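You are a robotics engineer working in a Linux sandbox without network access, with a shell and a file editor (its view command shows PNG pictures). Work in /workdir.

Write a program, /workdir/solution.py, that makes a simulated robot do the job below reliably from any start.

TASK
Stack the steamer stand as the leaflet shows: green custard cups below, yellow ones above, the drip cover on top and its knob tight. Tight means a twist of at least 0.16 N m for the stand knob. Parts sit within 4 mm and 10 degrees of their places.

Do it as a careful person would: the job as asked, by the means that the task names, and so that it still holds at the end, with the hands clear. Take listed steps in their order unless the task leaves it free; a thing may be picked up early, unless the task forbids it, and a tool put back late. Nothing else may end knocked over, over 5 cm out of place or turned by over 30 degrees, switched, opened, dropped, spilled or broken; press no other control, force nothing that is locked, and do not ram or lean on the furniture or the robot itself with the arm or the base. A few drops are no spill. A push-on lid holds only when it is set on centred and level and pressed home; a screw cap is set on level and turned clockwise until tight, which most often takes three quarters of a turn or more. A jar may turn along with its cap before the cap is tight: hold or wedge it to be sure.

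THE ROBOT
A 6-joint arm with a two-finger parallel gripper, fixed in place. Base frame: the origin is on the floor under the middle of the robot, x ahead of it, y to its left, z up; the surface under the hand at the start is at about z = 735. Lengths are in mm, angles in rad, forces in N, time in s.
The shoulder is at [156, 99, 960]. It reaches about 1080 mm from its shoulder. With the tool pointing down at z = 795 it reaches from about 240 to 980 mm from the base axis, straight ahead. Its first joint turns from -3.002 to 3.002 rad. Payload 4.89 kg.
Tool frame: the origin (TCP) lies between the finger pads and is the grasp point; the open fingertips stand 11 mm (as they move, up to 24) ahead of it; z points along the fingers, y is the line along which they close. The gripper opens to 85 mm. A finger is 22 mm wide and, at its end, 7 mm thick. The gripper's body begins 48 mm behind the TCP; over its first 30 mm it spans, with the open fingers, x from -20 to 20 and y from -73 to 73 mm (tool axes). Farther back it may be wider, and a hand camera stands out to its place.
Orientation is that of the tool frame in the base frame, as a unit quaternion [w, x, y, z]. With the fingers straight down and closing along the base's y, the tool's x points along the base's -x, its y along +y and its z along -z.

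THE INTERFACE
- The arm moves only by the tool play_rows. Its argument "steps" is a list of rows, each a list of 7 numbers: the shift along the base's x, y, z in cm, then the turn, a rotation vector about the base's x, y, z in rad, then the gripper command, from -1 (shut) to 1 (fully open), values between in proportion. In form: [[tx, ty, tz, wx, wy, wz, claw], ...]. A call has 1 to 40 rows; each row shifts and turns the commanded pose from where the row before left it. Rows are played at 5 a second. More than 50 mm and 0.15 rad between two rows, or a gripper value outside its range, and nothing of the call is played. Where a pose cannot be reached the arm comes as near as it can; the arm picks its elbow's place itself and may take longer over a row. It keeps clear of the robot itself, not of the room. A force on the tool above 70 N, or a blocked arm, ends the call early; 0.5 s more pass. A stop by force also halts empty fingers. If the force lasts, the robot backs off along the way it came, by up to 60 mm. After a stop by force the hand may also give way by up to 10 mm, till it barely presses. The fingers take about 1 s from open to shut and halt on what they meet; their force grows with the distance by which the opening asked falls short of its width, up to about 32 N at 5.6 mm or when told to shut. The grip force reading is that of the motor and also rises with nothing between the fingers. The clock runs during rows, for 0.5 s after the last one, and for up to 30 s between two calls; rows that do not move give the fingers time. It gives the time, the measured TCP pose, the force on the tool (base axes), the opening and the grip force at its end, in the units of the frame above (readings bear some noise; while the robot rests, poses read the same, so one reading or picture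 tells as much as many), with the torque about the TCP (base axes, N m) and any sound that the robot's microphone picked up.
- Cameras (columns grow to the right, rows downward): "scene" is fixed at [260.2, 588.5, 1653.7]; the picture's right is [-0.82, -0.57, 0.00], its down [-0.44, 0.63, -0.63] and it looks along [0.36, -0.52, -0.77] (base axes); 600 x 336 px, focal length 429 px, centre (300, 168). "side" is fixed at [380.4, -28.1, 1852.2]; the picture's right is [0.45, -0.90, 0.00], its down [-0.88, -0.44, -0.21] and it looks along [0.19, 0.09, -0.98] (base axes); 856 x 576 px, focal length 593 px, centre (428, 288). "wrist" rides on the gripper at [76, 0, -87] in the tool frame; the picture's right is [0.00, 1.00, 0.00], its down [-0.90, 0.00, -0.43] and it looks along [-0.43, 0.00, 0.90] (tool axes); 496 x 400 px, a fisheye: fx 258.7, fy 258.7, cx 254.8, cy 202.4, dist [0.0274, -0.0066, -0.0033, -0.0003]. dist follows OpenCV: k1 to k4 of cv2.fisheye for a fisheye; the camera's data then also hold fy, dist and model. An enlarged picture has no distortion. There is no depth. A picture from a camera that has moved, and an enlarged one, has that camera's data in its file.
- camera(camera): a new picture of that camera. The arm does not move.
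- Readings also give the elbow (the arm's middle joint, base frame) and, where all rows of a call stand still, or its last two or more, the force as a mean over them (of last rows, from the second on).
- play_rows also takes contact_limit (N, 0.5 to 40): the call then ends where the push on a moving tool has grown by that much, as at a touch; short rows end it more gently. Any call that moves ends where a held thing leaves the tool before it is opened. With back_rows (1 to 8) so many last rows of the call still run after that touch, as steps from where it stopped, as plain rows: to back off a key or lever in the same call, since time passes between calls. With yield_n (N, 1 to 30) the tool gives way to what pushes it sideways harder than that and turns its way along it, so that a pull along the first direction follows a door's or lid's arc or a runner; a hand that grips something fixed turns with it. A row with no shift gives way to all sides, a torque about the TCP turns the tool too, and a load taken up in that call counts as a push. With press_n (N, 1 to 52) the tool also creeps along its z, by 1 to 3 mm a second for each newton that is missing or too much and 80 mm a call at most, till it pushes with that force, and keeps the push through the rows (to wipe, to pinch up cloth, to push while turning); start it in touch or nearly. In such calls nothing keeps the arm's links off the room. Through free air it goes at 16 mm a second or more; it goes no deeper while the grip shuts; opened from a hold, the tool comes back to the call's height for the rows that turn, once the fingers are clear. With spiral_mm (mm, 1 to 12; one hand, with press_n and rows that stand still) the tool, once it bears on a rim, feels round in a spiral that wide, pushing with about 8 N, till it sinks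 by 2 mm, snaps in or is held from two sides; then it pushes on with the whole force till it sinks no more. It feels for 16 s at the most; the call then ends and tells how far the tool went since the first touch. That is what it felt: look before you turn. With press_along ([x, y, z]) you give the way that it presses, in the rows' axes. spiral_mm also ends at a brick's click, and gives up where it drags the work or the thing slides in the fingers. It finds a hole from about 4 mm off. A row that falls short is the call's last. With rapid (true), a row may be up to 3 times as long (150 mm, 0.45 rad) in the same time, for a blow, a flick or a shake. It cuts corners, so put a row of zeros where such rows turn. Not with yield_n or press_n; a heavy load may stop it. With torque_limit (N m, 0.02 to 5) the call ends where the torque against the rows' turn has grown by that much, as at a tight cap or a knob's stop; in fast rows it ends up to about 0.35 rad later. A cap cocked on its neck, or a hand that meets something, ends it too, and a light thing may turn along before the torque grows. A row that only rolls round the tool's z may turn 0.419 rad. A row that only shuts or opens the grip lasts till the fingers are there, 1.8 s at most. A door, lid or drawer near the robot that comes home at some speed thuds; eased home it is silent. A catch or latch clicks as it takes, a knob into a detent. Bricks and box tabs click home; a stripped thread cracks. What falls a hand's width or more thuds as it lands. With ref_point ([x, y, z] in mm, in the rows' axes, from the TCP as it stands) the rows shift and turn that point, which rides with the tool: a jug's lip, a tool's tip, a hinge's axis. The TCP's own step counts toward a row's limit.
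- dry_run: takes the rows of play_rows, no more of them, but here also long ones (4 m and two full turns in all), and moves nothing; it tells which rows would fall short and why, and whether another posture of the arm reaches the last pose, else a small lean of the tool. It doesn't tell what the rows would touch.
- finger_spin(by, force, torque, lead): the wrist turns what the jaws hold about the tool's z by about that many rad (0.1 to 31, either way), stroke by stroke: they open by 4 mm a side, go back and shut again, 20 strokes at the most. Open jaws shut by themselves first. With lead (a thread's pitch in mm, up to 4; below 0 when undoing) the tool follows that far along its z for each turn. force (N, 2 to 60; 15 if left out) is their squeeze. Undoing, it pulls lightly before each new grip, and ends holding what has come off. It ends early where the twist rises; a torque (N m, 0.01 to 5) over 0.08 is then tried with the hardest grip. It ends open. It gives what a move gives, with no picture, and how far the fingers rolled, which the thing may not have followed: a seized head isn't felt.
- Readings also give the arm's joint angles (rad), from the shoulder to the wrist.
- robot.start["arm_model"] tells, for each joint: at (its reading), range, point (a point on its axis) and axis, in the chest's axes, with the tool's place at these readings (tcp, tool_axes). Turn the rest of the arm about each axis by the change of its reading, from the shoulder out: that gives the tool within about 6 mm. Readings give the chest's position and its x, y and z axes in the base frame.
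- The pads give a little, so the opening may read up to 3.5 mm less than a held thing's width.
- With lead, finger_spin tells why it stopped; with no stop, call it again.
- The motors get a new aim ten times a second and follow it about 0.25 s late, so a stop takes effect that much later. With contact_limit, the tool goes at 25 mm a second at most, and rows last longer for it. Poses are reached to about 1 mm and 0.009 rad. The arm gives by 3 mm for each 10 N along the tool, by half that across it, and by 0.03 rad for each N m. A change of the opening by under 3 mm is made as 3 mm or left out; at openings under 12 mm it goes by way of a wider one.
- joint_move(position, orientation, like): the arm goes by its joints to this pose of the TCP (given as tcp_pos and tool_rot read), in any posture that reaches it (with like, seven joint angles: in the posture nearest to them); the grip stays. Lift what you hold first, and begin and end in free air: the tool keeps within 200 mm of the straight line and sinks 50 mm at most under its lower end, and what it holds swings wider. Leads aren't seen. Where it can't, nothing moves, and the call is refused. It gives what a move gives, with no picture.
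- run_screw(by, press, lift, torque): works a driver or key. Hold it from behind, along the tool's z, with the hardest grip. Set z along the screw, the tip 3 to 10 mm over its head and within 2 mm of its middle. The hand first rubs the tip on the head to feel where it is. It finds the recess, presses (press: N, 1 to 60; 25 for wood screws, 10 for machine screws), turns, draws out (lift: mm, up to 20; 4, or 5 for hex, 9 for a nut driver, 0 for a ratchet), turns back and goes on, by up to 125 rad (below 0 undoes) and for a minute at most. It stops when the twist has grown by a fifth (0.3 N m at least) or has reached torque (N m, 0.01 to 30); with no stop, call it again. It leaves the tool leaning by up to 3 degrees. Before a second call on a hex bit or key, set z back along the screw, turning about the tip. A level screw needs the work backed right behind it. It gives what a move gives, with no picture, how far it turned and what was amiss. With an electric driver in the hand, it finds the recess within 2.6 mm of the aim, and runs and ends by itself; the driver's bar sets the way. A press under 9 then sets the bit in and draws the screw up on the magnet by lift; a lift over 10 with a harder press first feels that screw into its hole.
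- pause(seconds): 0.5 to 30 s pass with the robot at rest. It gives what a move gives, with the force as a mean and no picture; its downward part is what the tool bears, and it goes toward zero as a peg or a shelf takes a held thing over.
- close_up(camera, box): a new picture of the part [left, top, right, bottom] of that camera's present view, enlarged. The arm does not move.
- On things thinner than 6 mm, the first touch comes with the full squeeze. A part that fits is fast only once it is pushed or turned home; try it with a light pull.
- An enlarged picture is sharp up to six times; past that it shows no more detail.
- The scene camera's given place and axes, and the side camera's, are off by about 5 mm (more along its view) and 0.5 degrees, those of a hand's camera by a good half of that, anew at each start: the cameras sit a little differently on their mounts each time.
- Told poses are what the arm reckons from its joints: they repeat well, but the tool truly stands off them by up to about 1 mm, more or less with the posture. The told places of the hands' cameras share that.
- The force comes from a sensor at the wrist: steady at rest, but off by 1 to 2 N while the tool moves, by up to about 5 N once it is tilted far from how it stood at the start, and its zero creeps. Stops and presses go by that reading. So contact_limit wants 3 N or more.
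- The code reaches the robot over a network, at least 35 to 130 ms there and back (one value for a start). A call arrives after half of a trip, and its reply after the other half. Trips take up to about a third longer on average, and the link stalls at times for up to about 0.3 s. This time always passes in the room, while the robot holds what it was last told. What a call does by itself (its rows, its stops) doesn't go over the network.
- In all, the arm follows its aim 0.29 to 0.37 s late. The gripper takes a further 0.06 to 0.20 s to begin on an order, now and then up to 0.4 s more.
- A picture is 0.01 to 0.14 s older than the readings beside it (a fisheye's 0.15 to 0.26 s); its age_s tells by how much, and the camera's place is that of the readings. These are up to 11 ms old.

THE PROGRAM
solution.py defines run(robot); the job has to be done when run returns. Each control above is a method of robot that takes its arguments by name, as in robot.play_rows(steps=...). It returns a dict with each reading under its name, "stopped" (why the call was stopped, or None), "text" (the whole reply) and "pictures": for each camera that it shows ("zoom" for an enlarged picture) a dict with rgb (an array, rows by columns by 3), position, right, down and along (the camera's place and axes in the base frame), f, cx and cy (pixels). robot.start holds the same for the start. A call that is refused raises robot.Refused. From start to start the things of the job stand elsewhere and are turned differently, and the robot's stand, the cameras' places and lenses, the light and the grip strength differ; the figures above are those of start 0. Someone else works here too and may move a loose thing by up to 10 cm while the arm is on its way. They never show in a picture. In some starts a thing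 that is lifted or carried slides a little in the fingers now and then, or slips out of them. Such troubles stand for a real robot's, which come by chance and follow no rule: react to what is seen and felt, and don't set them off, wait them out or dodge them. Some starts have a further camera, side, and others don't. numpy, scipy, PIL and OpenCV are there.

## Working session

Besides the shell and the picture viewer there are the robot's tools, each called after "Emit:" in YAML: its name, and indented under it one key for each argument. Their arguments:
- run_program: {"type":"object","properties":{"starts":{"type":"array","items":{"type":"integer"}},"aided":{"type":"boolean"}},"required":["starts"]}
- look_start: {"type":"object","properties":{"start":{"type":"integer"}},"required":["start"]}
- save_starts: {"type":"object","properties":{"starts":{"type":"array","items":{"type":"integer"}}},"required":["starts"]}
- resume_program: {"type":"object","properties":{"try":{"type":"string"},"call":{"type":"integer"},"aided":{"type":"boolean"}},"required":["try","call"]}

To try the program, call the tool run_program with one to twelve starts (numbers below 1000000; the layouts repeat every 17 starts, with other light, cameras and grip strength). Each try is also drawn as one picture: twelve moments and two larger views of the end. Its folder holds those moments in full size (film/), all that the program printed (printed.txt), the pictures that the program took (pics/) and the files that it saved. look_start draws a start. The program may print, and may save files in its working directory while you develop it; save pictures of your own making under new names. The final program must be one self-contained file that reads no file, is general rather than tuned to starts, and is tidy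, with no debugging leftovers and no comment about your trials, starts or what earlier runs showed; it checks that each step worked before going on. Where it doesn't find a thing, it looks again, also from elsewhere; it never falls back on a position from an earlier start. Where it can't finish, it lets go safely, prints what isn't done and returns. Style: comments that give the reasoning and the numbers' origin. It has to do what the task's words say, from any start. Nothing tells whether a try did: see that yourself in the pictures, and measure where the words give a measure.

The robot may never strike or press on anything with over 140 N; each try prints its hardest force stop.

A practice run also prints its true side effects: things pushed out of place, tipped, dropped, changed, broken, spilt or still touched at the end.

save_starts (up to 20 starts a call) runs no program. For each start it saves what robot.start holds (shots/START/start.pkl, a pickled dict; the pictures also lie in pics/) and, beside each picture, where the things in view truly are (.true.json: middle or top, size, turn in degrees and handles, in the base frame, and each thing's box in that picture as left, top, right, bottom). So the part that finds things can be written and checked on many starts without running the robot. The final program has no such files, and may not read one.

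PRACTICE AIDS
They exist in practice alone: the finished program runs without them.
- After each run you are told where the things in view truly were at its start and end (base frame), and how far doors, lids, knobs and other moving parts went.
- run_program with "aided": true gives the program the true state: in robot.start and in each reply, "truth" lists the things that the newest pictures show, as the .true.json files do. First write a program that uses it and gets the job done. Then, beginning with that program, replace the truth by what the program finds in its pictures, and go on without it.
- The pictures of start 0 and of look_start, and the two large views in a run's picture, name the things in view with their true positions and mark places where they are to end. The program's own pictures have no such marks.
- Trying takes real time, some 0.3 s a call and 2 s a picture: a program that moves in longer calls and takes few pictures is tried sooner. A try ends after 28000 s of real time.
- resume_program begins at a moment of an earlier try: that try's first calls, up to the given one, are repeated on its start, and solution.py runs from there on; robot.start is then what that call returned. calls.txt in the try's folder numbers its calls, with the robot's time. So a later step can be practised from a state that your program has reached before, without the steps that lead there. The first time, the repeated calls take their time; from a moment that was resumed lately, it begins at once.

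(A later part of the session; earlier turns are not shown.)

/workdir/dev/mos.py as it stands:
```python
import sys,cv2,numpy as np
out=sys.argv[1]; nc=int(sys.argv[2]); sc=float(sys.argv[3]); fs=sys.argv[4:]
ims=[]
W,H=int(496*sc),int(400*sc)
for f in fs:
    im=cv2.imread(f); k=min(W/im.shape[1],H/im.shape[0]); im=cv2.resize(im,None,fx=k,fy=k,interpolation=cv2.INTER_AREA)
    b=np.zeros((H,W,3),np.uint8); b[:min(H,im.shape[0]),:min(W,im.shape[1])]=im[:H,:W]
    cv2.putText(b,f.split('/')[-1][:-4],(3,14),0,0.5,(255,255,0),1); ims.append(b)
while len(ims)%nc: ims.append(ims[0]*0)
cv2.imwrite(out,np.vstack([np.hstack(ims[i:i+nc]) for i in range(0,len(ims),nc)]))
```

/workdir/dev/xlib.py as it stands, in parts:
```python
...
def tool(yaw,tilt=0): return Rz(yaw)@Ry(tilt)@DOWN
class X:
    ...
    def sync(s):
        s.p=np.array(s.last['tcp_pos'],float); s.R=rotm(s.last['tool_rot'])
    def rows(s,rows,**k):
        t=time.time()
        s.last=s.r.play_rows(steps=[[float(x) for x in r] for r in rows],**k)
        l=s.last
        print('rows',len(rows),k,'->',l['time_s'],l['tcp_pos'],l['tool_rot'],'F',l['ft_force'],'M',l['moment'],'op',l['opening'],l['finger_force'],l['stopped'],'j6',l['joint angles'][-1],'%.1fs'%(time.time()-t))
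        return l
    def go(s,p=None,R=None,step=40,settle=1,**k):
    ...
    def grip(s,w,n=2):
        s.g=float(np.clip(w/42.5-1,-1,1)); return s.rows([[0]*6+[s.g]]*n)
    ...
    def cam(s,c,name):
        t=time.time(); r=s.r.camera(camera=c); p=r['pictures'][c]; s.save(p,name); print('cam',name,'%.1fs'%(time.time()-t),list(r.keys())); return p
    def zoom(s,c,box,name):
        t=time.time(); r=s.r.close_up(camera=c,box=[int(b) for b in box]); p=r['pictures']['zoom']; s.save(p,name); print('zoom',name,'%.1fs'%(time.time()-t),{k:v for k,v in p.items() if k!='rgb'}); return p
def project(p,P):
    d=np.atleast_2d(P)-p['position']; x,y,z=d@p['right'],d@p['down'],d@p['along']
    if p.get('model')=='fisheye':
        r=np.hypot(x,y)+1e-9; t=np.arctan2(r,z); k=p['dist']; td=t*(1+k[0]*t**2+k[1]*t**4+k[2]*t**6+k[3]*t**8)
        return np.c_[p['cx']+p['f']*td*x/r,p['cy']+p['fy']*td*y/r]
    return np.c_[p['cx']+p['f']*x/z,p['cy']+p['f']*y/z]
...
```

View /workdir/v/m.png

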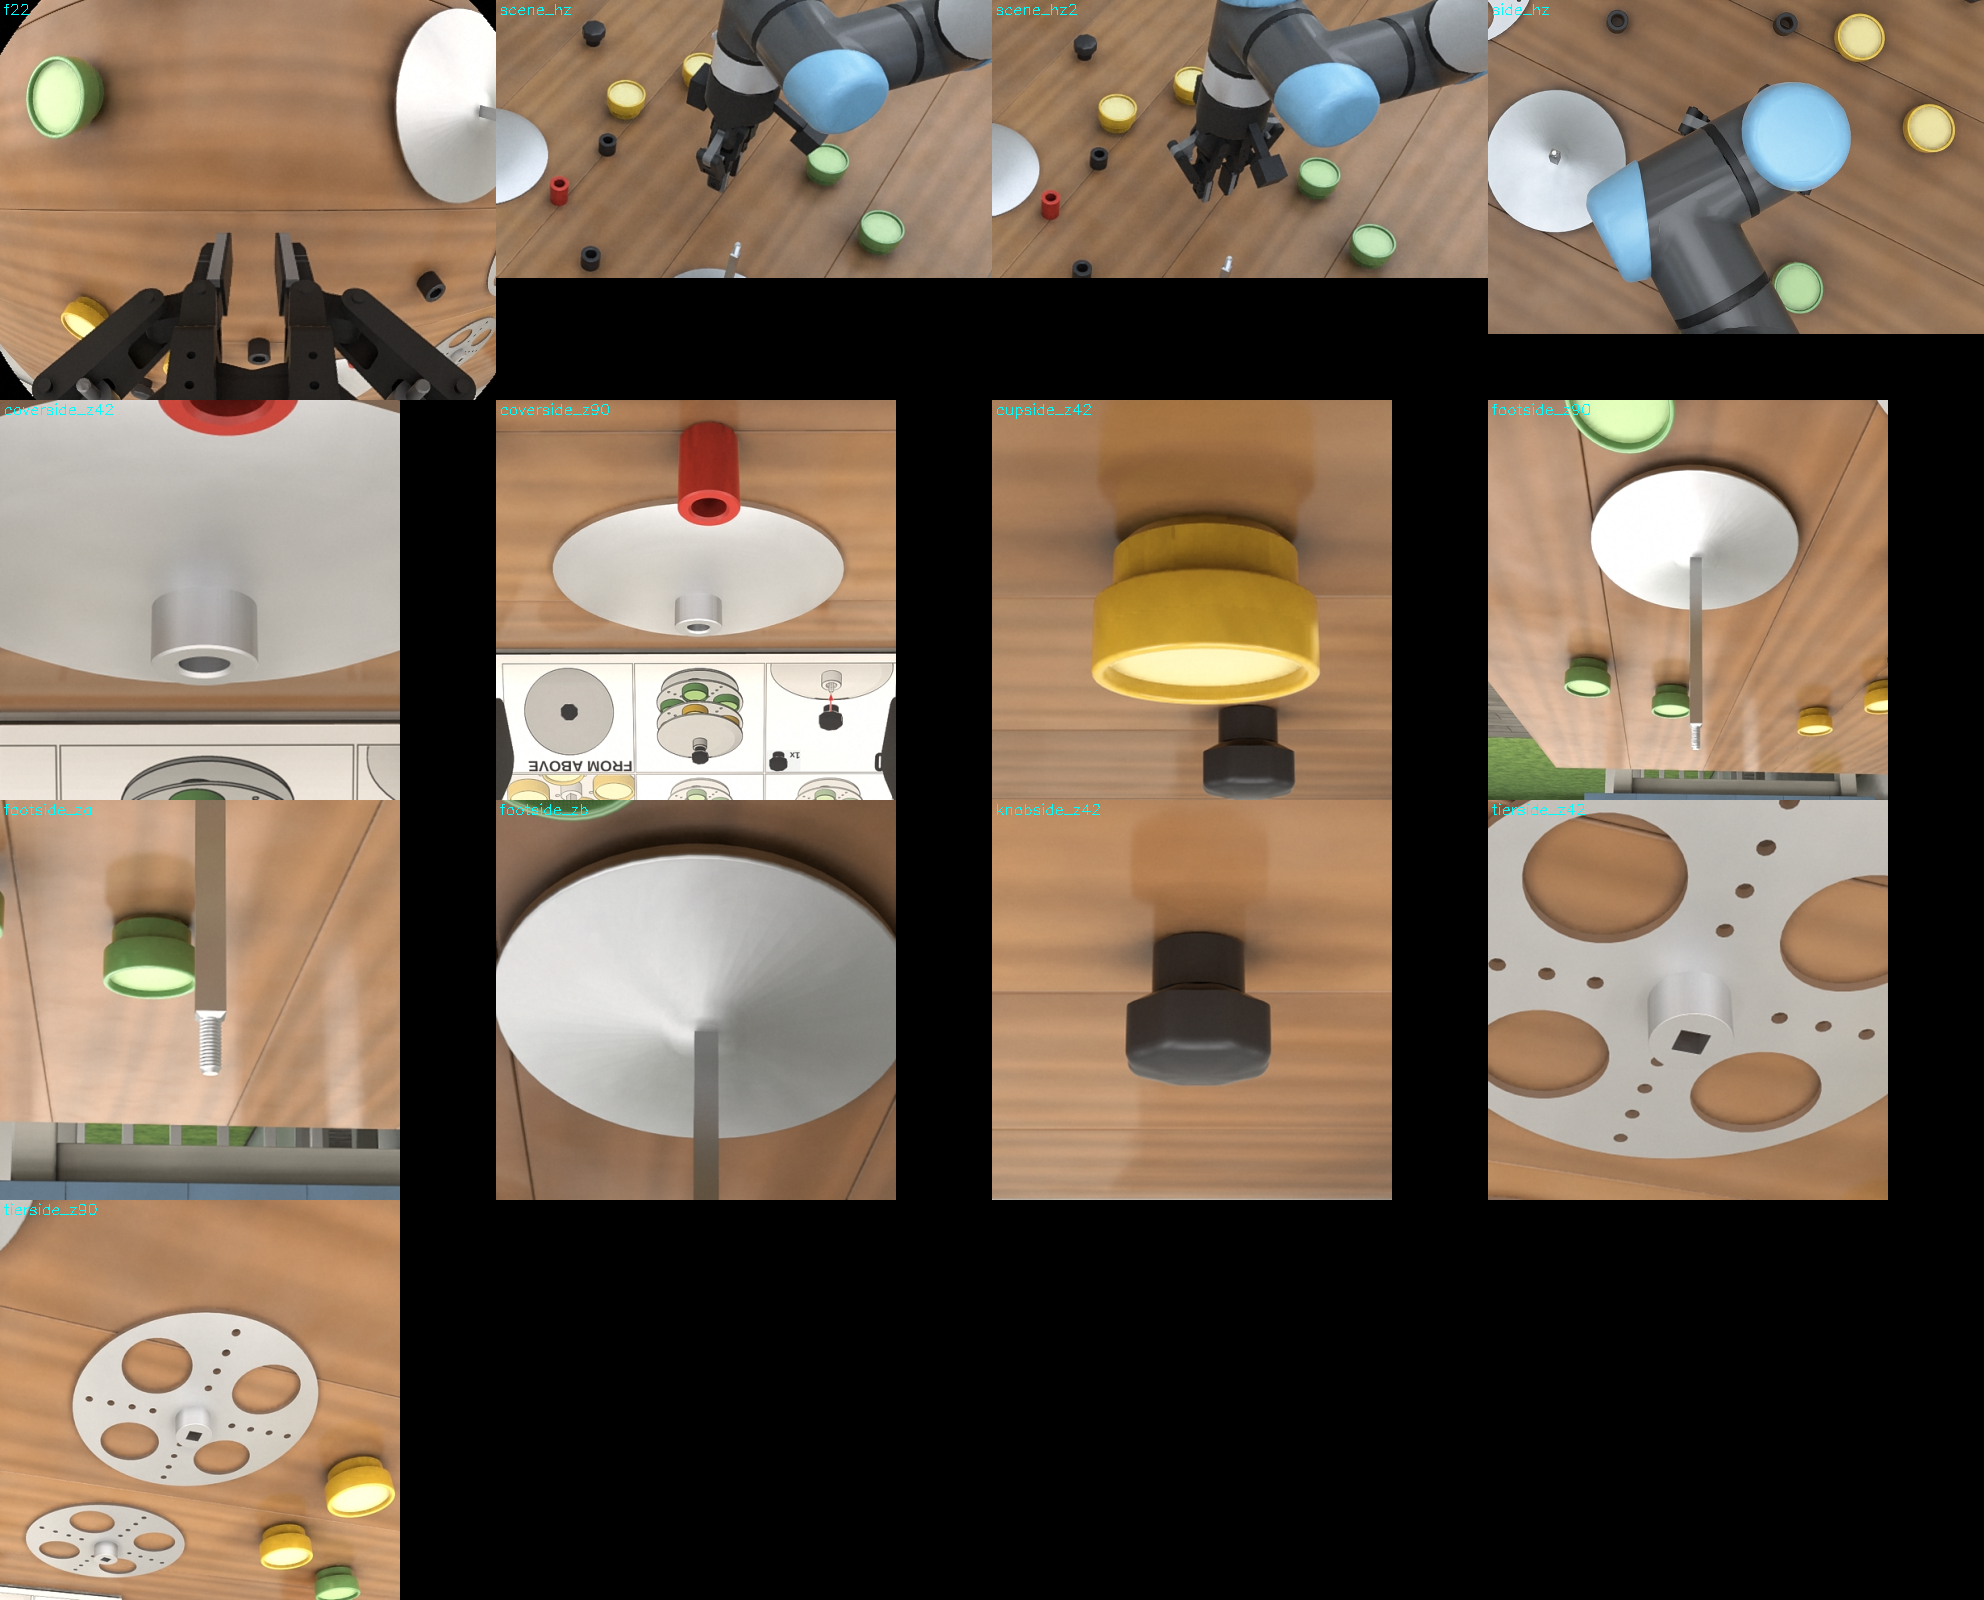

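```bash
cd /workdir; cat > dev/meas.py <<'E'
import sys; sys.path.insert(0,'/workdir/dev')
from xlib import *
from scipy.optimize import least_squares
from scipy.ndimage import map_coordinates, gaussian_filter1d
def load(f): return pickle.load(open(f+'.pkl','rb'))['pic']
def proj(p,P,m):
    Rc=np.array([p['right'],p['down'],p['along']]); u,_,vt=np.linalg.svd(Rc); Rc=u@vt
    d=((P-p['position'])@Rc.T-m[:3])@Rot.from_rotvec(m[3:]/100).as_matrix()
    return np.c_[p['cx']+p['f']*d[:,0]/d[:,2],p['cy']+p['f']*d[:,1]/d[:,2]]-0.5
def circ(c,r,n):
    a=np.arange(n)*2*np.pi/n; o=np.c_[np.cos(a),np.sin(a),0*a]; return np.array(c)+r*o,np.c_[-o[:,1],o[:,0],0*a],o
def tier(q):
    x,y,z,yaw,R,rb,hb,r0,dr,hs=q; out=[circ([x,y,z],R,120)]
    for k in range(4):
        a=yaw+k*np.pi/2
        P,T,O=circ([x+rb*np.cos(a+np.pi/4),y+rb*np.sin(a+np.pi/4),z],hb,40); out.append((P,T,-O))
        for j in range(4):
            P,T,O=circ([x+(r0+j*dr)*np.cos(a),y+(r0+j*dr)*np.sin(a),z],hs,10); out.append((P,T,-O))
    return [np.vstack(v) for v in zip(*out)]
def edges(p,P,T,O,m,L,F):
    u=proj(p,P,m); t=proj(p,P+.01*T,m)-u; o=proj(p,P+.01*O,m)-u
    n=np.c_[t[:,1],-t[:,0]]; n/=np.linalg.norm(n,axis=1)[:,None]; n*=np.sign((n*o).sum(1))[:,None]
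    s=np.arange(-L,L+.1,.5); S=u[:,None]+s[None,:,None]*n[:,None]
    g=-gaussian_filter1d(map_coordinates(F,[S[...,1],S[...,0]],order=1,mode='nearest'),2,axis=1,order=1)
    i=np.clip(g.argmax(1),1,len(s)-2); k=np.arange(len(u)); a,b,c=g[k,i-1],g[k,i],g[k,i+1]
    off=s[i]+.25*np.clip((a-c)/(a-2*b+c-1e-9),-1,1)
    ok=(b>2)&(u.min(1)>5)&(u.max(1)<490)
    return u+off[:,None]*n,n,ok
if __name__=='__main__':
    ps=[load('/workdir/runs/003_start0/tier_z140'),load('/workdir/runs/003_start0/tier_z42'),load('/workdir/runs/004_start0/tierside_z90'),load('/workdir/runs/004_start0/tierside_z42')]
    q=np.r_[550,185,738,0,80,50,20.5,25,15,2.3,np.zeros(6)]
    for L in (16,12,8,4,3):
        E=[edges(p,*tier(q[:10]),q[10:],L*p['f']/600,p['rgb'][...,2].astype(float)) for p in ps]
        def res(v):
            P=tier(v[:10])[0]
            return np.concatenate([(((proj(p,P,v[10:])-e)*n).sum(1))[ok] for p,(e,n,ok) in zip(ps,E)]+[[(v[4]-80)*100],v[10:13]*.5,v[13:]*2])
        r=least_squares(res,q,loss='cauchy',f_scale=L/6); q=r.x; print(L,np.round(q,2),np.median(abs(r.fun)))
    m=q[10:]
    ps=[load('/workdir/runs/003_start0/foot_z100'),load('/workdir/runs/004_start0/footside_z90'),load('/workdir/runs/004_start0/footside_zb'),load('/workdir/runs/003_start0/post0_z42'),load('/workdir/runs/003_start0/post1_z42')]
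    for ps,q in((ps,np.r_[419,6,739,71.]),([load('/workdir/runs/003_start0/cover_z140'),load('/workdir/runs/004_start0/coverside_z90')],np.r_[771,-50,737,80.])):
      for L in (12,8,4,3):
        E=[edges(p,*circ(q[:3],q[3],200),m,L*p['f']/600,p['rgb'][...,2].astype(float)) for p in ps]
        def res(v):
            P=circ(v[:3],v[3],200)[0]
            return np.concatenate([(((proj(p,P,m)-e)*n).sum(1))[ok] for p,(e,n,ok) in zip(ps,E)])
        r=least_squares(res,q,loss='cauchy',f_scale=L/6); q=r.x
      print(L,np.round(q,2),np.median(abs(r.fun)))
    # heights: where the pixel rows meet the vertical axis plane
    def hz(name,c,pts):
        p=load(name); Rc=np.array([p['right'],p['down'],p['along']]); Rm=Rot.from_rotvec(m[3:]/100).as_matrix()
        o=p['position']+m[:3]@Rc; out=[]
        h=np.r_[c,0]-o; h[2]=0; h/=np.linalg.norm(h); side=np.array([-h[1],h[0],0])
        for u,v,back in pts:
            d=(np.array([(u/.8065-p['cx'])/p['f'],(v/.8065-p['cy'])/p['f'],1])@Rm.T)@Rc
            t=((np.r_[c,0]-o)@h-back)/(d@h); X=o+t*d; out.append((round((X-np.r_[c,0])@side,1),round(X[2]-735,1)))
        print(name.split('/')[-1],out)
    r4='/workdir/runs/004_start0/'
    hz(r4+'footside_za',[419,6],[(210,275,-2),(210,211,4),(195,211,4),(226,211,4),(200,240,0),(221,240,0),(210,218,3)])
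    hz(r4+'footside_zb',[419,6],[(210,231,4),(205,44,71),(205,56,70)])
    hz(r4+'cupside_z42',[615,-317],[(215,303,-23),(215,243,23),(215,169,24),(215,122,20),(215,115,18),(101,270,0),(327,270,0),(122,160,0),(306,160,0),(215,286,-21)])
    hz(r4+'knobside_z42',[770,-302],[(207,132,10),(161,160,0),(252,160,0),(207,190,15),(207,245,14),(134,240,0),(279,240,0)])
    hz(r4+'coverside_z42',[771,-50],[(152,263,0),(258,263,0),(205,187,12),(205,243,12),(178,263,0),(231,263,0)])
    hz(r4+'tierside_z42',[550,185],[(160,242,0),(245,242,0),(203,172,12),(203,213,12)])
E
python3 dev/meas.py
```

```text
16 [ 5.4999e+02  1.8514e+02  7.3781e+02  0.0000e+00  8.0000e+01  4.9980e+01
  2.0790e+01  2.8010e+01  1.4020e+01  1.9300e+00 -4.0000e-01 -2.3200e+00
 -5.0000e-01 -5.0000e-02 -2.9000e-01  3.1000e-01] 0.21907734550662936
12 [ 5.4990e+02  1.8529e+02  7.3788e+02  0.0000e+00  8.0000e+01  4.9970e+01
  2.0890e+01  2.7990e+01  1.4000e+01  2.3700e+00 -3.6000e-01 -2.4300e+00
 -4.9000e-01 -9.0000e-02 -2.6000e-01  3.1000e-01] 0.1618634660630372
8 [ 5.4988e+02  1.8542e+02  7.3783e+02  0.0000e+00  8.0000e+01  4.9970e+01
  2.0890e+01  2.7990e+01  1.4000e+01  2.3700e+00 -2.5000e-01 -2.4900e+00
 -4.6000e-01 -1.0000e-01 -2.5000e-01  3.0000e-01] 0.1618968256574493
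4 [ 5.4980e+02  1.8566e+02  7.3776e+02  0.0000e+00  8.0000e+01  4.9970e+01
  2.0880e+01  2.7980e+01  1.4000e+01  2.3800e+00 -4.0000e-02 -2.6300e+00
 -4.1000e-01 -1.2000e-01 -2.4000e-01  3.0000e-01] 0.15650327283931403
3 [ 5.4976e+02  1.8573e+02  7.3774e+02  0.0000e+00  8.0000e+01  4.9980e+01
  2.0890e+01  2.7980e+01  1.4000e+01  2.3800e+00  1.0000e-02 -2.7000e+00
 -4.2000e-01 -1.3000e-01 -2.3000e-01  3.0000e-01] 0.14312869986853097
3 [418.68   5.57 743.54  71.14] 0.591042909203842
3 [770.82 -49.9  737.54  80.08] 0.06293347558992796
footside_za [(np.float64(0.6), np.float64(150.5)), (np.float64(0.6), np.float64(134.7)), (np.float64(-3.4), np.float64(134.8)), (np.float64(4.8), np.float64(134.7)), (np.float64(-2.1), np.float64(141.4)), (np.float64(3.5), np.float64(141.4)), (np.float64(0.6), np.float64(136.3))]
footside_zb [(np.float64(0.8), np.float64(14.3)), (np.float64(-0.7), np.float64(5.0)), (np.float64(-0.7), np.float64(8.0))]
cupside_z42 [(np.float64(1.8), np.float64(29.2)), (np.float64(1.5), np.float64(28.6)), (np.float64(1.5), np.float64(13.7)), (np.float64(1.5), np.float64(2.1)), (np.float64(1.5), np.float64(-0.2)), (np.float64(-22.4), np.float64(27.7)), (np.float64(25.3), np.float64(27.6)), (np.float64(-18.6), np.float64(2.9)), (np.float64(21.5), np.float64(2.8)), (np.float64(1.8), np.float64(25.7))]
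knobside_z42 [(np.float64(0.6), np.float64(0.1)), (np.float64(-9.4), np.float64(2.6)), (np.float64(10.4), np.float64(2.6)), (np.float64(0.6), np.float64(14.7)), (np.float64(0.6), np.float64(26.0)), (np.float64(-14.8), np.float64(20.8)), (np.float64(16.0), np.float64(20.7))]
coverside_z42 [(np.float64(-12.7), np.float64(28.2)), (np.float64(13.0), np.float64(28.2)), (np.float64(0.2), np.float64(13.5)), (np.float64(0.2), np.float64(27.9)), (np.float64(-6.4), np.float64(28.2)), (np.float64(6.5), np.float64(28.2))]
tierside_z42 [(np.float64(-11.4), np.float64(16.4)), (np.float64(12.4), np.float64(18.5)), (np.float64(1.6), np.float64(3.1)), (np.float64(1.0), np.float64(17.4))]
```

```bash
cd /workdir; cat > dev/e3.py <<'E'
T=735.
def ahead(w): return float(np.interp(w,[0,22,32,48,60,85],[24.2,24.2,23.3,21.3,18.5,10.7]))
def j1(p): return np.arctan2(p[1],p[0]-60)-np.arcsin(134/np.hypot(p[0]-60,p[1]))
def wrap(a,per=2*np.pi): return (a+per/2)%per-per/2
def run(robot):
    x=X(robot); x.yaw=0.
    known={}
    def truth():
        return robot.camera(camera='side')['truth']
    def move(p,yaw):
        n=max(1,int(np.ceil(max(np.linalg.norm(np.array(p)-x.p)/40,abs(yaw-x.yaw)/.14))))
        d=(np.array(p)-x.p)/n/10; rows=[[*d,0,0,(yaw-x.yaw)/n,x.g]]*n+[[0]*6+[x.g]]
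        while rows:
            l=x.rows(rows[:40]); rows=rows[40:]
            if 'out of reach' in l['text'] or 'sound' in l['text'] or l['stopped']: print(l['text'])
        x.p=np.array(p,float); x.yaw=yaw; x.R=tool(yaw)
    def near(p,yaw): return j1(p)+wrap(yaw-j1(p))
    def inhand(name,P,h):
        u,v=project(robot.start['pictures']['wrist'],np.array(robot.start['tcp_pos'])+[0,0,-P])[0]
        x.zoom('wrist',[u-h,v-h,u+h,v+h],name)
    tr=robot.start['truth']
    foot=[t for t in tr if t['name'].startswith('steamer')][0]
    F=np.array(foot['centre'][:2]); fy=np.radians(foot['yaw'])
    def show(tag):
        print('TRUTH',tag,[(t['name'][:9],t['centre'],t['yaw'],t['tilt'],t['foot_top_z']) for t in truth() if np.hypot(*(np.array(t['centre'][:2])-F))<80])
    pool=list(tr)
    def take(name):
        t=[t for t in pool if t['name']==name][0]; pool.remove(t); return t
    HI=T+215
    def pick(t,w,tip,yaw):
        c=t['centre']
        move([x.p[0],x.p[1],HI],x.yaw); move([c[0],c[1],HI],yaw); x.grip(w+18,1)
        z=T+tip+ahead(w); move([c[0],c[1],z],yaw); x.grip(w-8,2); print(x.last['text'])
        move([c[0],c[1],HI],yaw)
        return z-T
    def down(z,lim=5):
        l=x.go([x.p[0],x.p[1],z],step=3,settle=0,contact_limit=lim)
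        x.rows([[0]*6+[x.g]]*2)
    def release(w):
        l=x.grip(w+14,4); print(l['text'])
    def thread(name,w,tip,seat,tag):
        t=take(name); c=t['centre']
        if 'tier' in name:
            y0=np.radians(t['yaw'])+np.pi/4; y0=j1(c)+wrap(y0-j1(c),np.pi/2); y1=j1(F)+wrap(fy+np.pi/4-j1(F),np.pi/2)
        else: y0=j1(c); y1=j1(F)
        h=pick(t,w,tip,y0)
        move([F[0],F[1],T+156+h],y1); x.cam('wrist',tag); inhand(tag+'_z',h-8,42 if w<25 and 'tier' not in name else 100)
        down(T+max(seat+h-1,105))
        x.cam('wrist',tag+'_in')
        release(w); move([F[0],F[1],HI],y1); show(tag)
    def cups(name,seat,tag):
        for k in range(4):
            t=take(name); a=fy+np.pi/4+k*np.pi/2; P=F+50*np.array([np.cos(a),np.sin(a)])
            h=pick(t,48,17,j1(t['centre']))
            y=wrap(a+np.pi-j1(P)); y=j1(P)+np.clip(y,-2.8,2.8)
            move([*P,HI],y); move([*P,T+seat+h+22],y); inhand(tag+str(k),h-20,80)
            down(T+seat+h-1.5); release(48); move([*P,HI],y)
        show(tag)
    thread('short spacer',22,4,14,'s1')
    thread('cup tier',24,5,34,'t1')
    cups('green custard cup',23,'g')
    thread('long spacer',22,12,52,'s2')
    thread('cup tier',24,5,82,'t2')
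    cups('yellow custard cup',71,'y')
    thread('short spacer',22,4,100,'s3')
    thread('drip cover',26,16,108,'c')
    t=take('stand knob'); h=pick(t,31,14,j1(t['centre'])); y=j1(F)
    move([F[0],F[1],T+156+h],y); x.cam('wrist','k'); inhand('k_z',h-15,50)
    down(T+138+h,4); show('knob on')
    for i in range(4):
        l=robot.finger_spin(by=20,force=15,torque=0.22,lead=1.0); print(l['text']); x.last=l; show('spin')
        if 'twist' in l['text']: break
    x.sync(); x.grip(60); x.go(x.p+[0,0,100])
E
cat dev/xlib.py dev/e3.py > solution.py
```

```text
(no output)
```

Emit:
run_program:
  starts: [0]
  aided: true

```text
start 0: the program ran to its end; ended at 546 s after 218 calls; force stops 0; side effects: none; picture: runs/005_start0/film.png
truly, at the start (base frame, mm): steamer stand foot middle [419.0, 6.0, 810.0], turned 3.0 degrees; short spacer middle [574.0, 12.0, 745.0], turned 64.0 degrees; cup tier middle [550.0, 185.0, 744.0], turned -90.0 degrees; green custard cup middle [751.0, 429.0, 750.0], turned 85.0 degrees; green custard cup middle [374.0, 128.0, 750.0], turned 171.0 degrees; green custard cup middle [322.0, -200.0, 750.0], turned 66.0 degrees; green custard cup middle [414.0, -261.0, 750.0], turned 9.0 degrees; long spacer middle [656.0, -46.0, 750.0], turned -2.0 degrees; cup tier middle [752.0, 164.0, 744.0], turned -19.0 degrees; yellow custard cup middle [681.0, 326.0, 750.0], turned -10.0 degrees; yellow custard cup middle [574.0, 328.0, 750.0], turned -179.0 degrees; yellow custard cup middle [668.0, -217.0, 750.0], turned -106.0 degrees; yellow custard cup middle [615.0, -317.0, 750.0], turned 46.0 degrees; short spacer middle [650.0, -145.0, 745.0], turned -53.0 degrees; drip cover middle [771.0, -50.0, 750.0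], turned -173.0 degrees; stand knob middle [770.0, -302.0, 749.0], turned 90.0 degrees
truly, at the end (base frame, mm): steamer stand foot middle [419.0, 6.0, 810.0], turned 3.0 degrees; cup tier middle [419.0, 6.0, 778.0], turned -177.0 degrees; green custard cup middle [453.0, 44.0, 773.0], turned -68.0 degrees; green custard cup middle [383.0, 39.0, 773.0], turned 130.0 degrees; cup tier middle [419.0, 6.0, 826.0], turned -87.0 degrees; short spacer middle [709.0, -143.0, 745.0], turned -54.0 degrees; drip cover middle [419.0, 6.0, 850.0], turned 180.0 degrees; stand knob middle [419.0, 6.0, 889.0], turned 125.0 degrees
.0, 787.0]), ('green cus', [453.0, 44.0, 773.0], -68.0, 0, [758.0, 788.0]), ('green cus', [383.0, 39.0, 773.0], 130.0, 0, [758.0, 788.0]), ('green cus', [386.0, -31.0, 773.0], 177.0, 0, [758.0, 788.0]), ('green cus', [457.0, -28.0, 773.0], -160.0, 0, [758.0, 788.0]), ('long spac', [419.0, 6.0, 802.0], -7.0, 0, [787.0, 817.0]), ('cup tier', [419.0, 6.0, 826.0], -87.0, 0, [817.0, 835.0]), ('yellow cu', [452.0, 43.0, 821.0], -159.0, 0, [806.0, 836.0]), ('yellow cu', [382.0, 38.0, 821.0], 120.0, 0, [806.0, 836.0]), ('yellow cu', [386.0, -31.0, 821.0], -26.0, 0, [806.0, 836.0]), ('yellow cu', [457.0, -26.0, 821.0], -135.0, 0, [806.0, 836.0]), ('drip cove', [419.0, 6.0, 850.0], 180.0, 0, [834.0, 865.0]), ('stand kno', [419.0, 6.0, 889.0], 125.0, 0, [875.0, 904.0])]
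time_s: 542.3
tcp_pos: [419.0, 8.3, 927.4]
tool_rot: [0.0, -0.078, 0.997, -0.01]
ft_force: [-0.2, 1.1, 0.4]
mean force: [-0.32, 0.97, 0.26]
moment: [-0.12, -0.03, -0.02]
opening: 0.0
finger_force: 25.5
joint angles: [-0.346, -0.243, 0.0, 2.36, 2.126, 1.59, -0.503]
elbow: [-32.9, 41.0, 1372.8]
chest position: [0.1, -0.1, 959.9]
chest axes: [[1.0, 0.0, 0.0], [0.0, 1.0, 0.0], [0.0, 0.0, 1.0]]
fingers rolled: 0.0
strokes: 0
stopped: the jaws are shut, and hold nothing
TRUTH spin [('steamer s', [419.0, 6.0, 810.0], 3.0, 0, [735.0, 885.0]), ('short spa', [419.0, 6.0, 759.0], 50.0, 0, [749.0, 769.0]), ('cup tier', [419.0, 6.0, 778.0], -177.0, 0, [769.0, 787.0]), ('green cus', [453.0, 44.0, 773.0], -68.0, 0, [758.0, 788.0]), ('green cus', [383.0, 39.0, 773.0], 130.0, 0, [758.0, 788.0]), ('green cus', [386.0, -31.0, 773.0], 177.0, 0, [758.0, 788.0]), ('green cus', [457.0, -28.0, 773.0], -160.0, 0, [758.0, 788.0]), ('long spac', [419.0, 6.0, 802.0], -7.0, 0, [787.0, 817.0]), ('cup tier', [419.0, 6.0, 826.0], -87.0, 0, [817.0, 835.0]), ('yellow cu', [452.0, 43.0, 821.0], -159.0, 0, [806.0, 836.0]), ('yellow cu', [382.0, 38.0, 821.0], 120.0, 0, [806.0, 836.0]), ('yellow cu', [386.0, -31.0, 821.0], -26.0, 0, [806.0, 836.0]), ('yellow cu', [457.0, -26.0, 821.0], -135.0, 0, [806.0, 836.0]), ('drip cove', [419.0, 6.0, 850.0], 180.0, 0, [834.0, 865.0]), ('stand kno', [419.0, 6.0, 889.0], 125.0, 0, [875.0, 904.0])]
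rows 2 {} -> 544.4 [418.9, 8.4, 927.5] [0.0, -0.078, 0.997, -0.01] F [-0.2, 0.3, -0.1] M [-0.01, -0.04, -0.02] op 60.0 0.0 None j6 -0.503 3.1s
rows 4 {} -> 545.9 [418.5, 8.5, 1027.8] [0.0, -0.078, 0.997, -0.01] F [0.2, -0.2, -0.9] M [0.03, 0.02, -0.03] op 60.0 0.1 None j6 -0.503 1.0s
   err [-0.5  0.2  0.4]
```

```bash
cd /workdir/runs/005_start0; grep -v "^zoom\|^cam\|^chest\|^elbow\|^joint\|^tool_rot\|^ft_f\|^moment\|^time_s\|   err\|^tcp_pos\|^mean f\|^TRUTH" printed.txt | grep -v "^rows.*{} ->" | cut -c1-200 | awk '!/^stopped in row/' | tr '\n' '|' | sed 's/|rows/\nrows/g' | cut -c1-420; grep TRUTH printed.txt | grep -o "TRUTH [a-z0-9 ]*\|('stand kno[^)]*)" | tr '\n' ' '; python3 ../../dev/mos.py ../../v/m.png 4 1 s1.png s1_z.png s1_in.png t1.png t1_z.png t1_in.png g0.png g1.png s2_z.png t2.png y0.png c.png c_z.png c_in.png k.png k_z.png
```

```text
opening: 21.6|finger_force: 30.7
rows 27 {'contact_limit': 5} -> 19.9 [419.4, 6.1, 840.8] [0.0, 0.181, 0.984, -0.001] F [-0.7, 0.6, 0.0] M [-0.12, -0.11, -0.02] op 21.6 30.8 None j6 0.0 9.6s|opening: 36.3|finger_force: 0.1|opening: 23.9|finger_force: 31.4
rows 27 {'contact_limit': 5} -> 42.4 [419.7, 5.7, 899.0] [-0.002, 0.356, 0.934, 0.0] F [-0.6, 0.4, -0.9] M [-0.05, -0.07, -0.04] op 23.9 30.8 stopped in row 10: the force on the tool changed by as muc|opening: 23.9|finger_force: 30.8|opening: 38.4|finger_force: 0.0|opening: 47.1|finger_force: 30.5
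rows 8 {'contact_limit': 5} -> 68.8 [452.7, 42.0, 801.8] [0.003, 0.914, 0.406, -0.003] F [-0.4, 0.9, 0.6] M [-0.19, 0.0, -0.02] op 47.1 31.3 stopped in row 8: the force on the tool changed by as much |opening: 47.1|finger_force: 31.3|opening: 62.3|finger_force: 0.1|opening: 47.6|finger_force: 30.8
rows 8 {'contact_limit': 5} -> 93.7 [382.6, 40.0, 801.7] [0.004, 0.358, 0.934, 0.0] F [0.8, 0.3, 0.6] M [-0.11, 0.05, 0.0] op 47.6 31.0 stopped in row 8: the force on the tool changed by as much as wa|opening: 47.6|finger_force: 31.0|opening: 62.3|finger_force: 0.1|opening: 48.1|finger_force: 30.9
rows 8 {'contact_limit': 5} -> 118.2 [385.0, -30.6, 802.0] [0.002, -0.407, 0.914, -0.001] F [-0.3, 0.1, 0.7] M [-0.07, -0.05, -0.03] op 48.1 30.7 stopped in row 8: the force on the tool changed by as |opening: 48.1|finger_force: 30.7|opening: 61.6|finger_force: 0.1|opening: 47.1|finger_force: 31.5
rows 8 {'contact_limit': 5} -> 145.1 [456.9, -28.0, 802.0] [-0.002, 0.928, -0.371, -0.001] F [-0.7, 0.3, 1.9] M [-0.01, -0.02, 0.01] op 47.1 30.8 stopped in row 8: the force on the tool changed by as |opening: 47.1|finger_force: 30.8|opening: 62.3|finger_force: 0.1|opening: 21.2|finger_force: 30.8
rows 30 {'contact_limit': 5} -> 173.4 [419.2, 6.1, 839.7] [-0.001, 0.184, 0.983, 0.001] F [-1.0, 0.8, 0.1] M [-0.12, -0.13, -0.01] op 21.2 30.8 None j6 0.002 8.2s|opening: 36.3|finger_force: 0.0|opening: 23.9|finger_force: 31.6
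rows 25 {'contact_limit': 5} -> 199.3 [418.6, 5.8, 845.7] [0.0, 0.358, 0.934, -0.002] F [-0.5, 1.3, 0.8] M [-0.14, -0.01, -0.01] op 23.9 31.2 None j6 0.368 9.7s|opening: 38.4|finger_force: 0.0|opening: 47.6|finger_force: 31.0
rows 8 {'contact_limit': 5} -> 225.0 [453.2, 43.0, 844.2] [-0.001, 0.914, 0.405, -0.001] F [-1.0, 0.5, 2.4] M [-0.19, -0.1, -0.02] op 47.6 31.1 None j6 2.07 5.3s|opening: 62.3|finger_force: 0.0|opening: 48.1|finger_force: 31.0
rows 8 {'contact_limit': 5} -> 250.2 [381.6, 39.1, 843.9] [0.002, 0.36, 0.933, 0.0] F [-0.9, 0.2, 0.8] M [-0.06, -0.09, -0.01] op 48.1 31.0 None j6 0.431 3.3s|opening: 61.6|finger_force: 0.0|opening: 48.1|finger_force: 30.8
rows 8 {'contact_limit': 5} -> 273.5 [385.3, -31.2, 844.7] [0.001, -0.404, 0.915, -0.001] F [-1.3, 0.1, 2.9] M [-0.1, -0.14, -0.03] op 48.1 31.1 None j6 -1.347 6.3s|opening: 61.6|finger_force: 0.0|opening: 48.1|finger_force: 31.3
rows 8 {'contact_limit': 5} -> 300.1 [456.5, -26.7, 844.8] [0.0, 0.928, -0.373, 0.001] F [-0.5, 0.4, 2.8] M [-0.02, 0.04, -0.02] op 48.1 31.2 None j6 -2.787 6.1s|opening: 61.6|finger_force: 0.0|opening: 13.6|finger_force: 0.0
rows 19 {'contact_limit': 5} -> 325.3 [418.7, 7.8, 862.8] [-0.002, 0.186, 0.982, 0.0] F [-0.5, 0.2, 0.7] M [-0.09, -0.08, -0.03] op 13.6 0.5 None j6 0.016 3.5s|opening: 35.6|finger_force: 0.1|opening: 25.5|finger_force: 30.6
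rows 17 {'contact_limit': 5} -> 348.9 [418.4, 6.9, 882.9] [0.0, 0.185, 0.983, -0.002] F [-0.4, 0.5, -1.3] M [-0.09, -0.06, -0.05] op 25.5 31.3 None j6 0.009 9.0s|opening: 40.0|finger_force: 0.0|opening: 31.5|finger_force: 31.5
rows 6 {'contact_limit': 4} -> 371.0 [418.0, 6.7, 922.6] [-0.001, 0.189, 0.982, 0.002] F [-0.9, -0.2, -0.5] M [-0.06, 0.07, -0.02] op 31.5 30.9 stopped in row 4: the force on the tool changed by as mu|opening: 31.5|finger_force: 30.9|opening: 46.7|finger_force: 0.0|fingers rolled: 18.326|strokes: 7|opening: 44.9|finger_force: 0.0|fingers rolled: 15.708|strokes: 6|opening: 0.0|finger_force: 26.0|fingers rolled: 3.142|
TRUTH s1  TRUTH t1  TRUTH g  TRUTH s2  TRUTH t2  TRUTH y  TRUTH s3  TRUTH c  TRUTH knob on  ('stand kno', [420.0, 6.0, 899.0], 102.0, 0, [884.0, 914.0]) TRUTH spin  ('stand kno', [419.0, 6.0, 892.0], 127.0, 0, [878.0, 907.0]) TRUTH spin  ('stand kno', [419.0, 6.0, 890.0], -53.0, 0, [875.0, 904.0]) TRUTH spin  ('stand kno', [419.0, 6.0, 889.0], 125.0, 0, [875.0, 904.0]) TRUTH spin  ('stand kno', [419.0, 6.0, 889.0], 125.0, 0, [875.0, 904.0]) 
```

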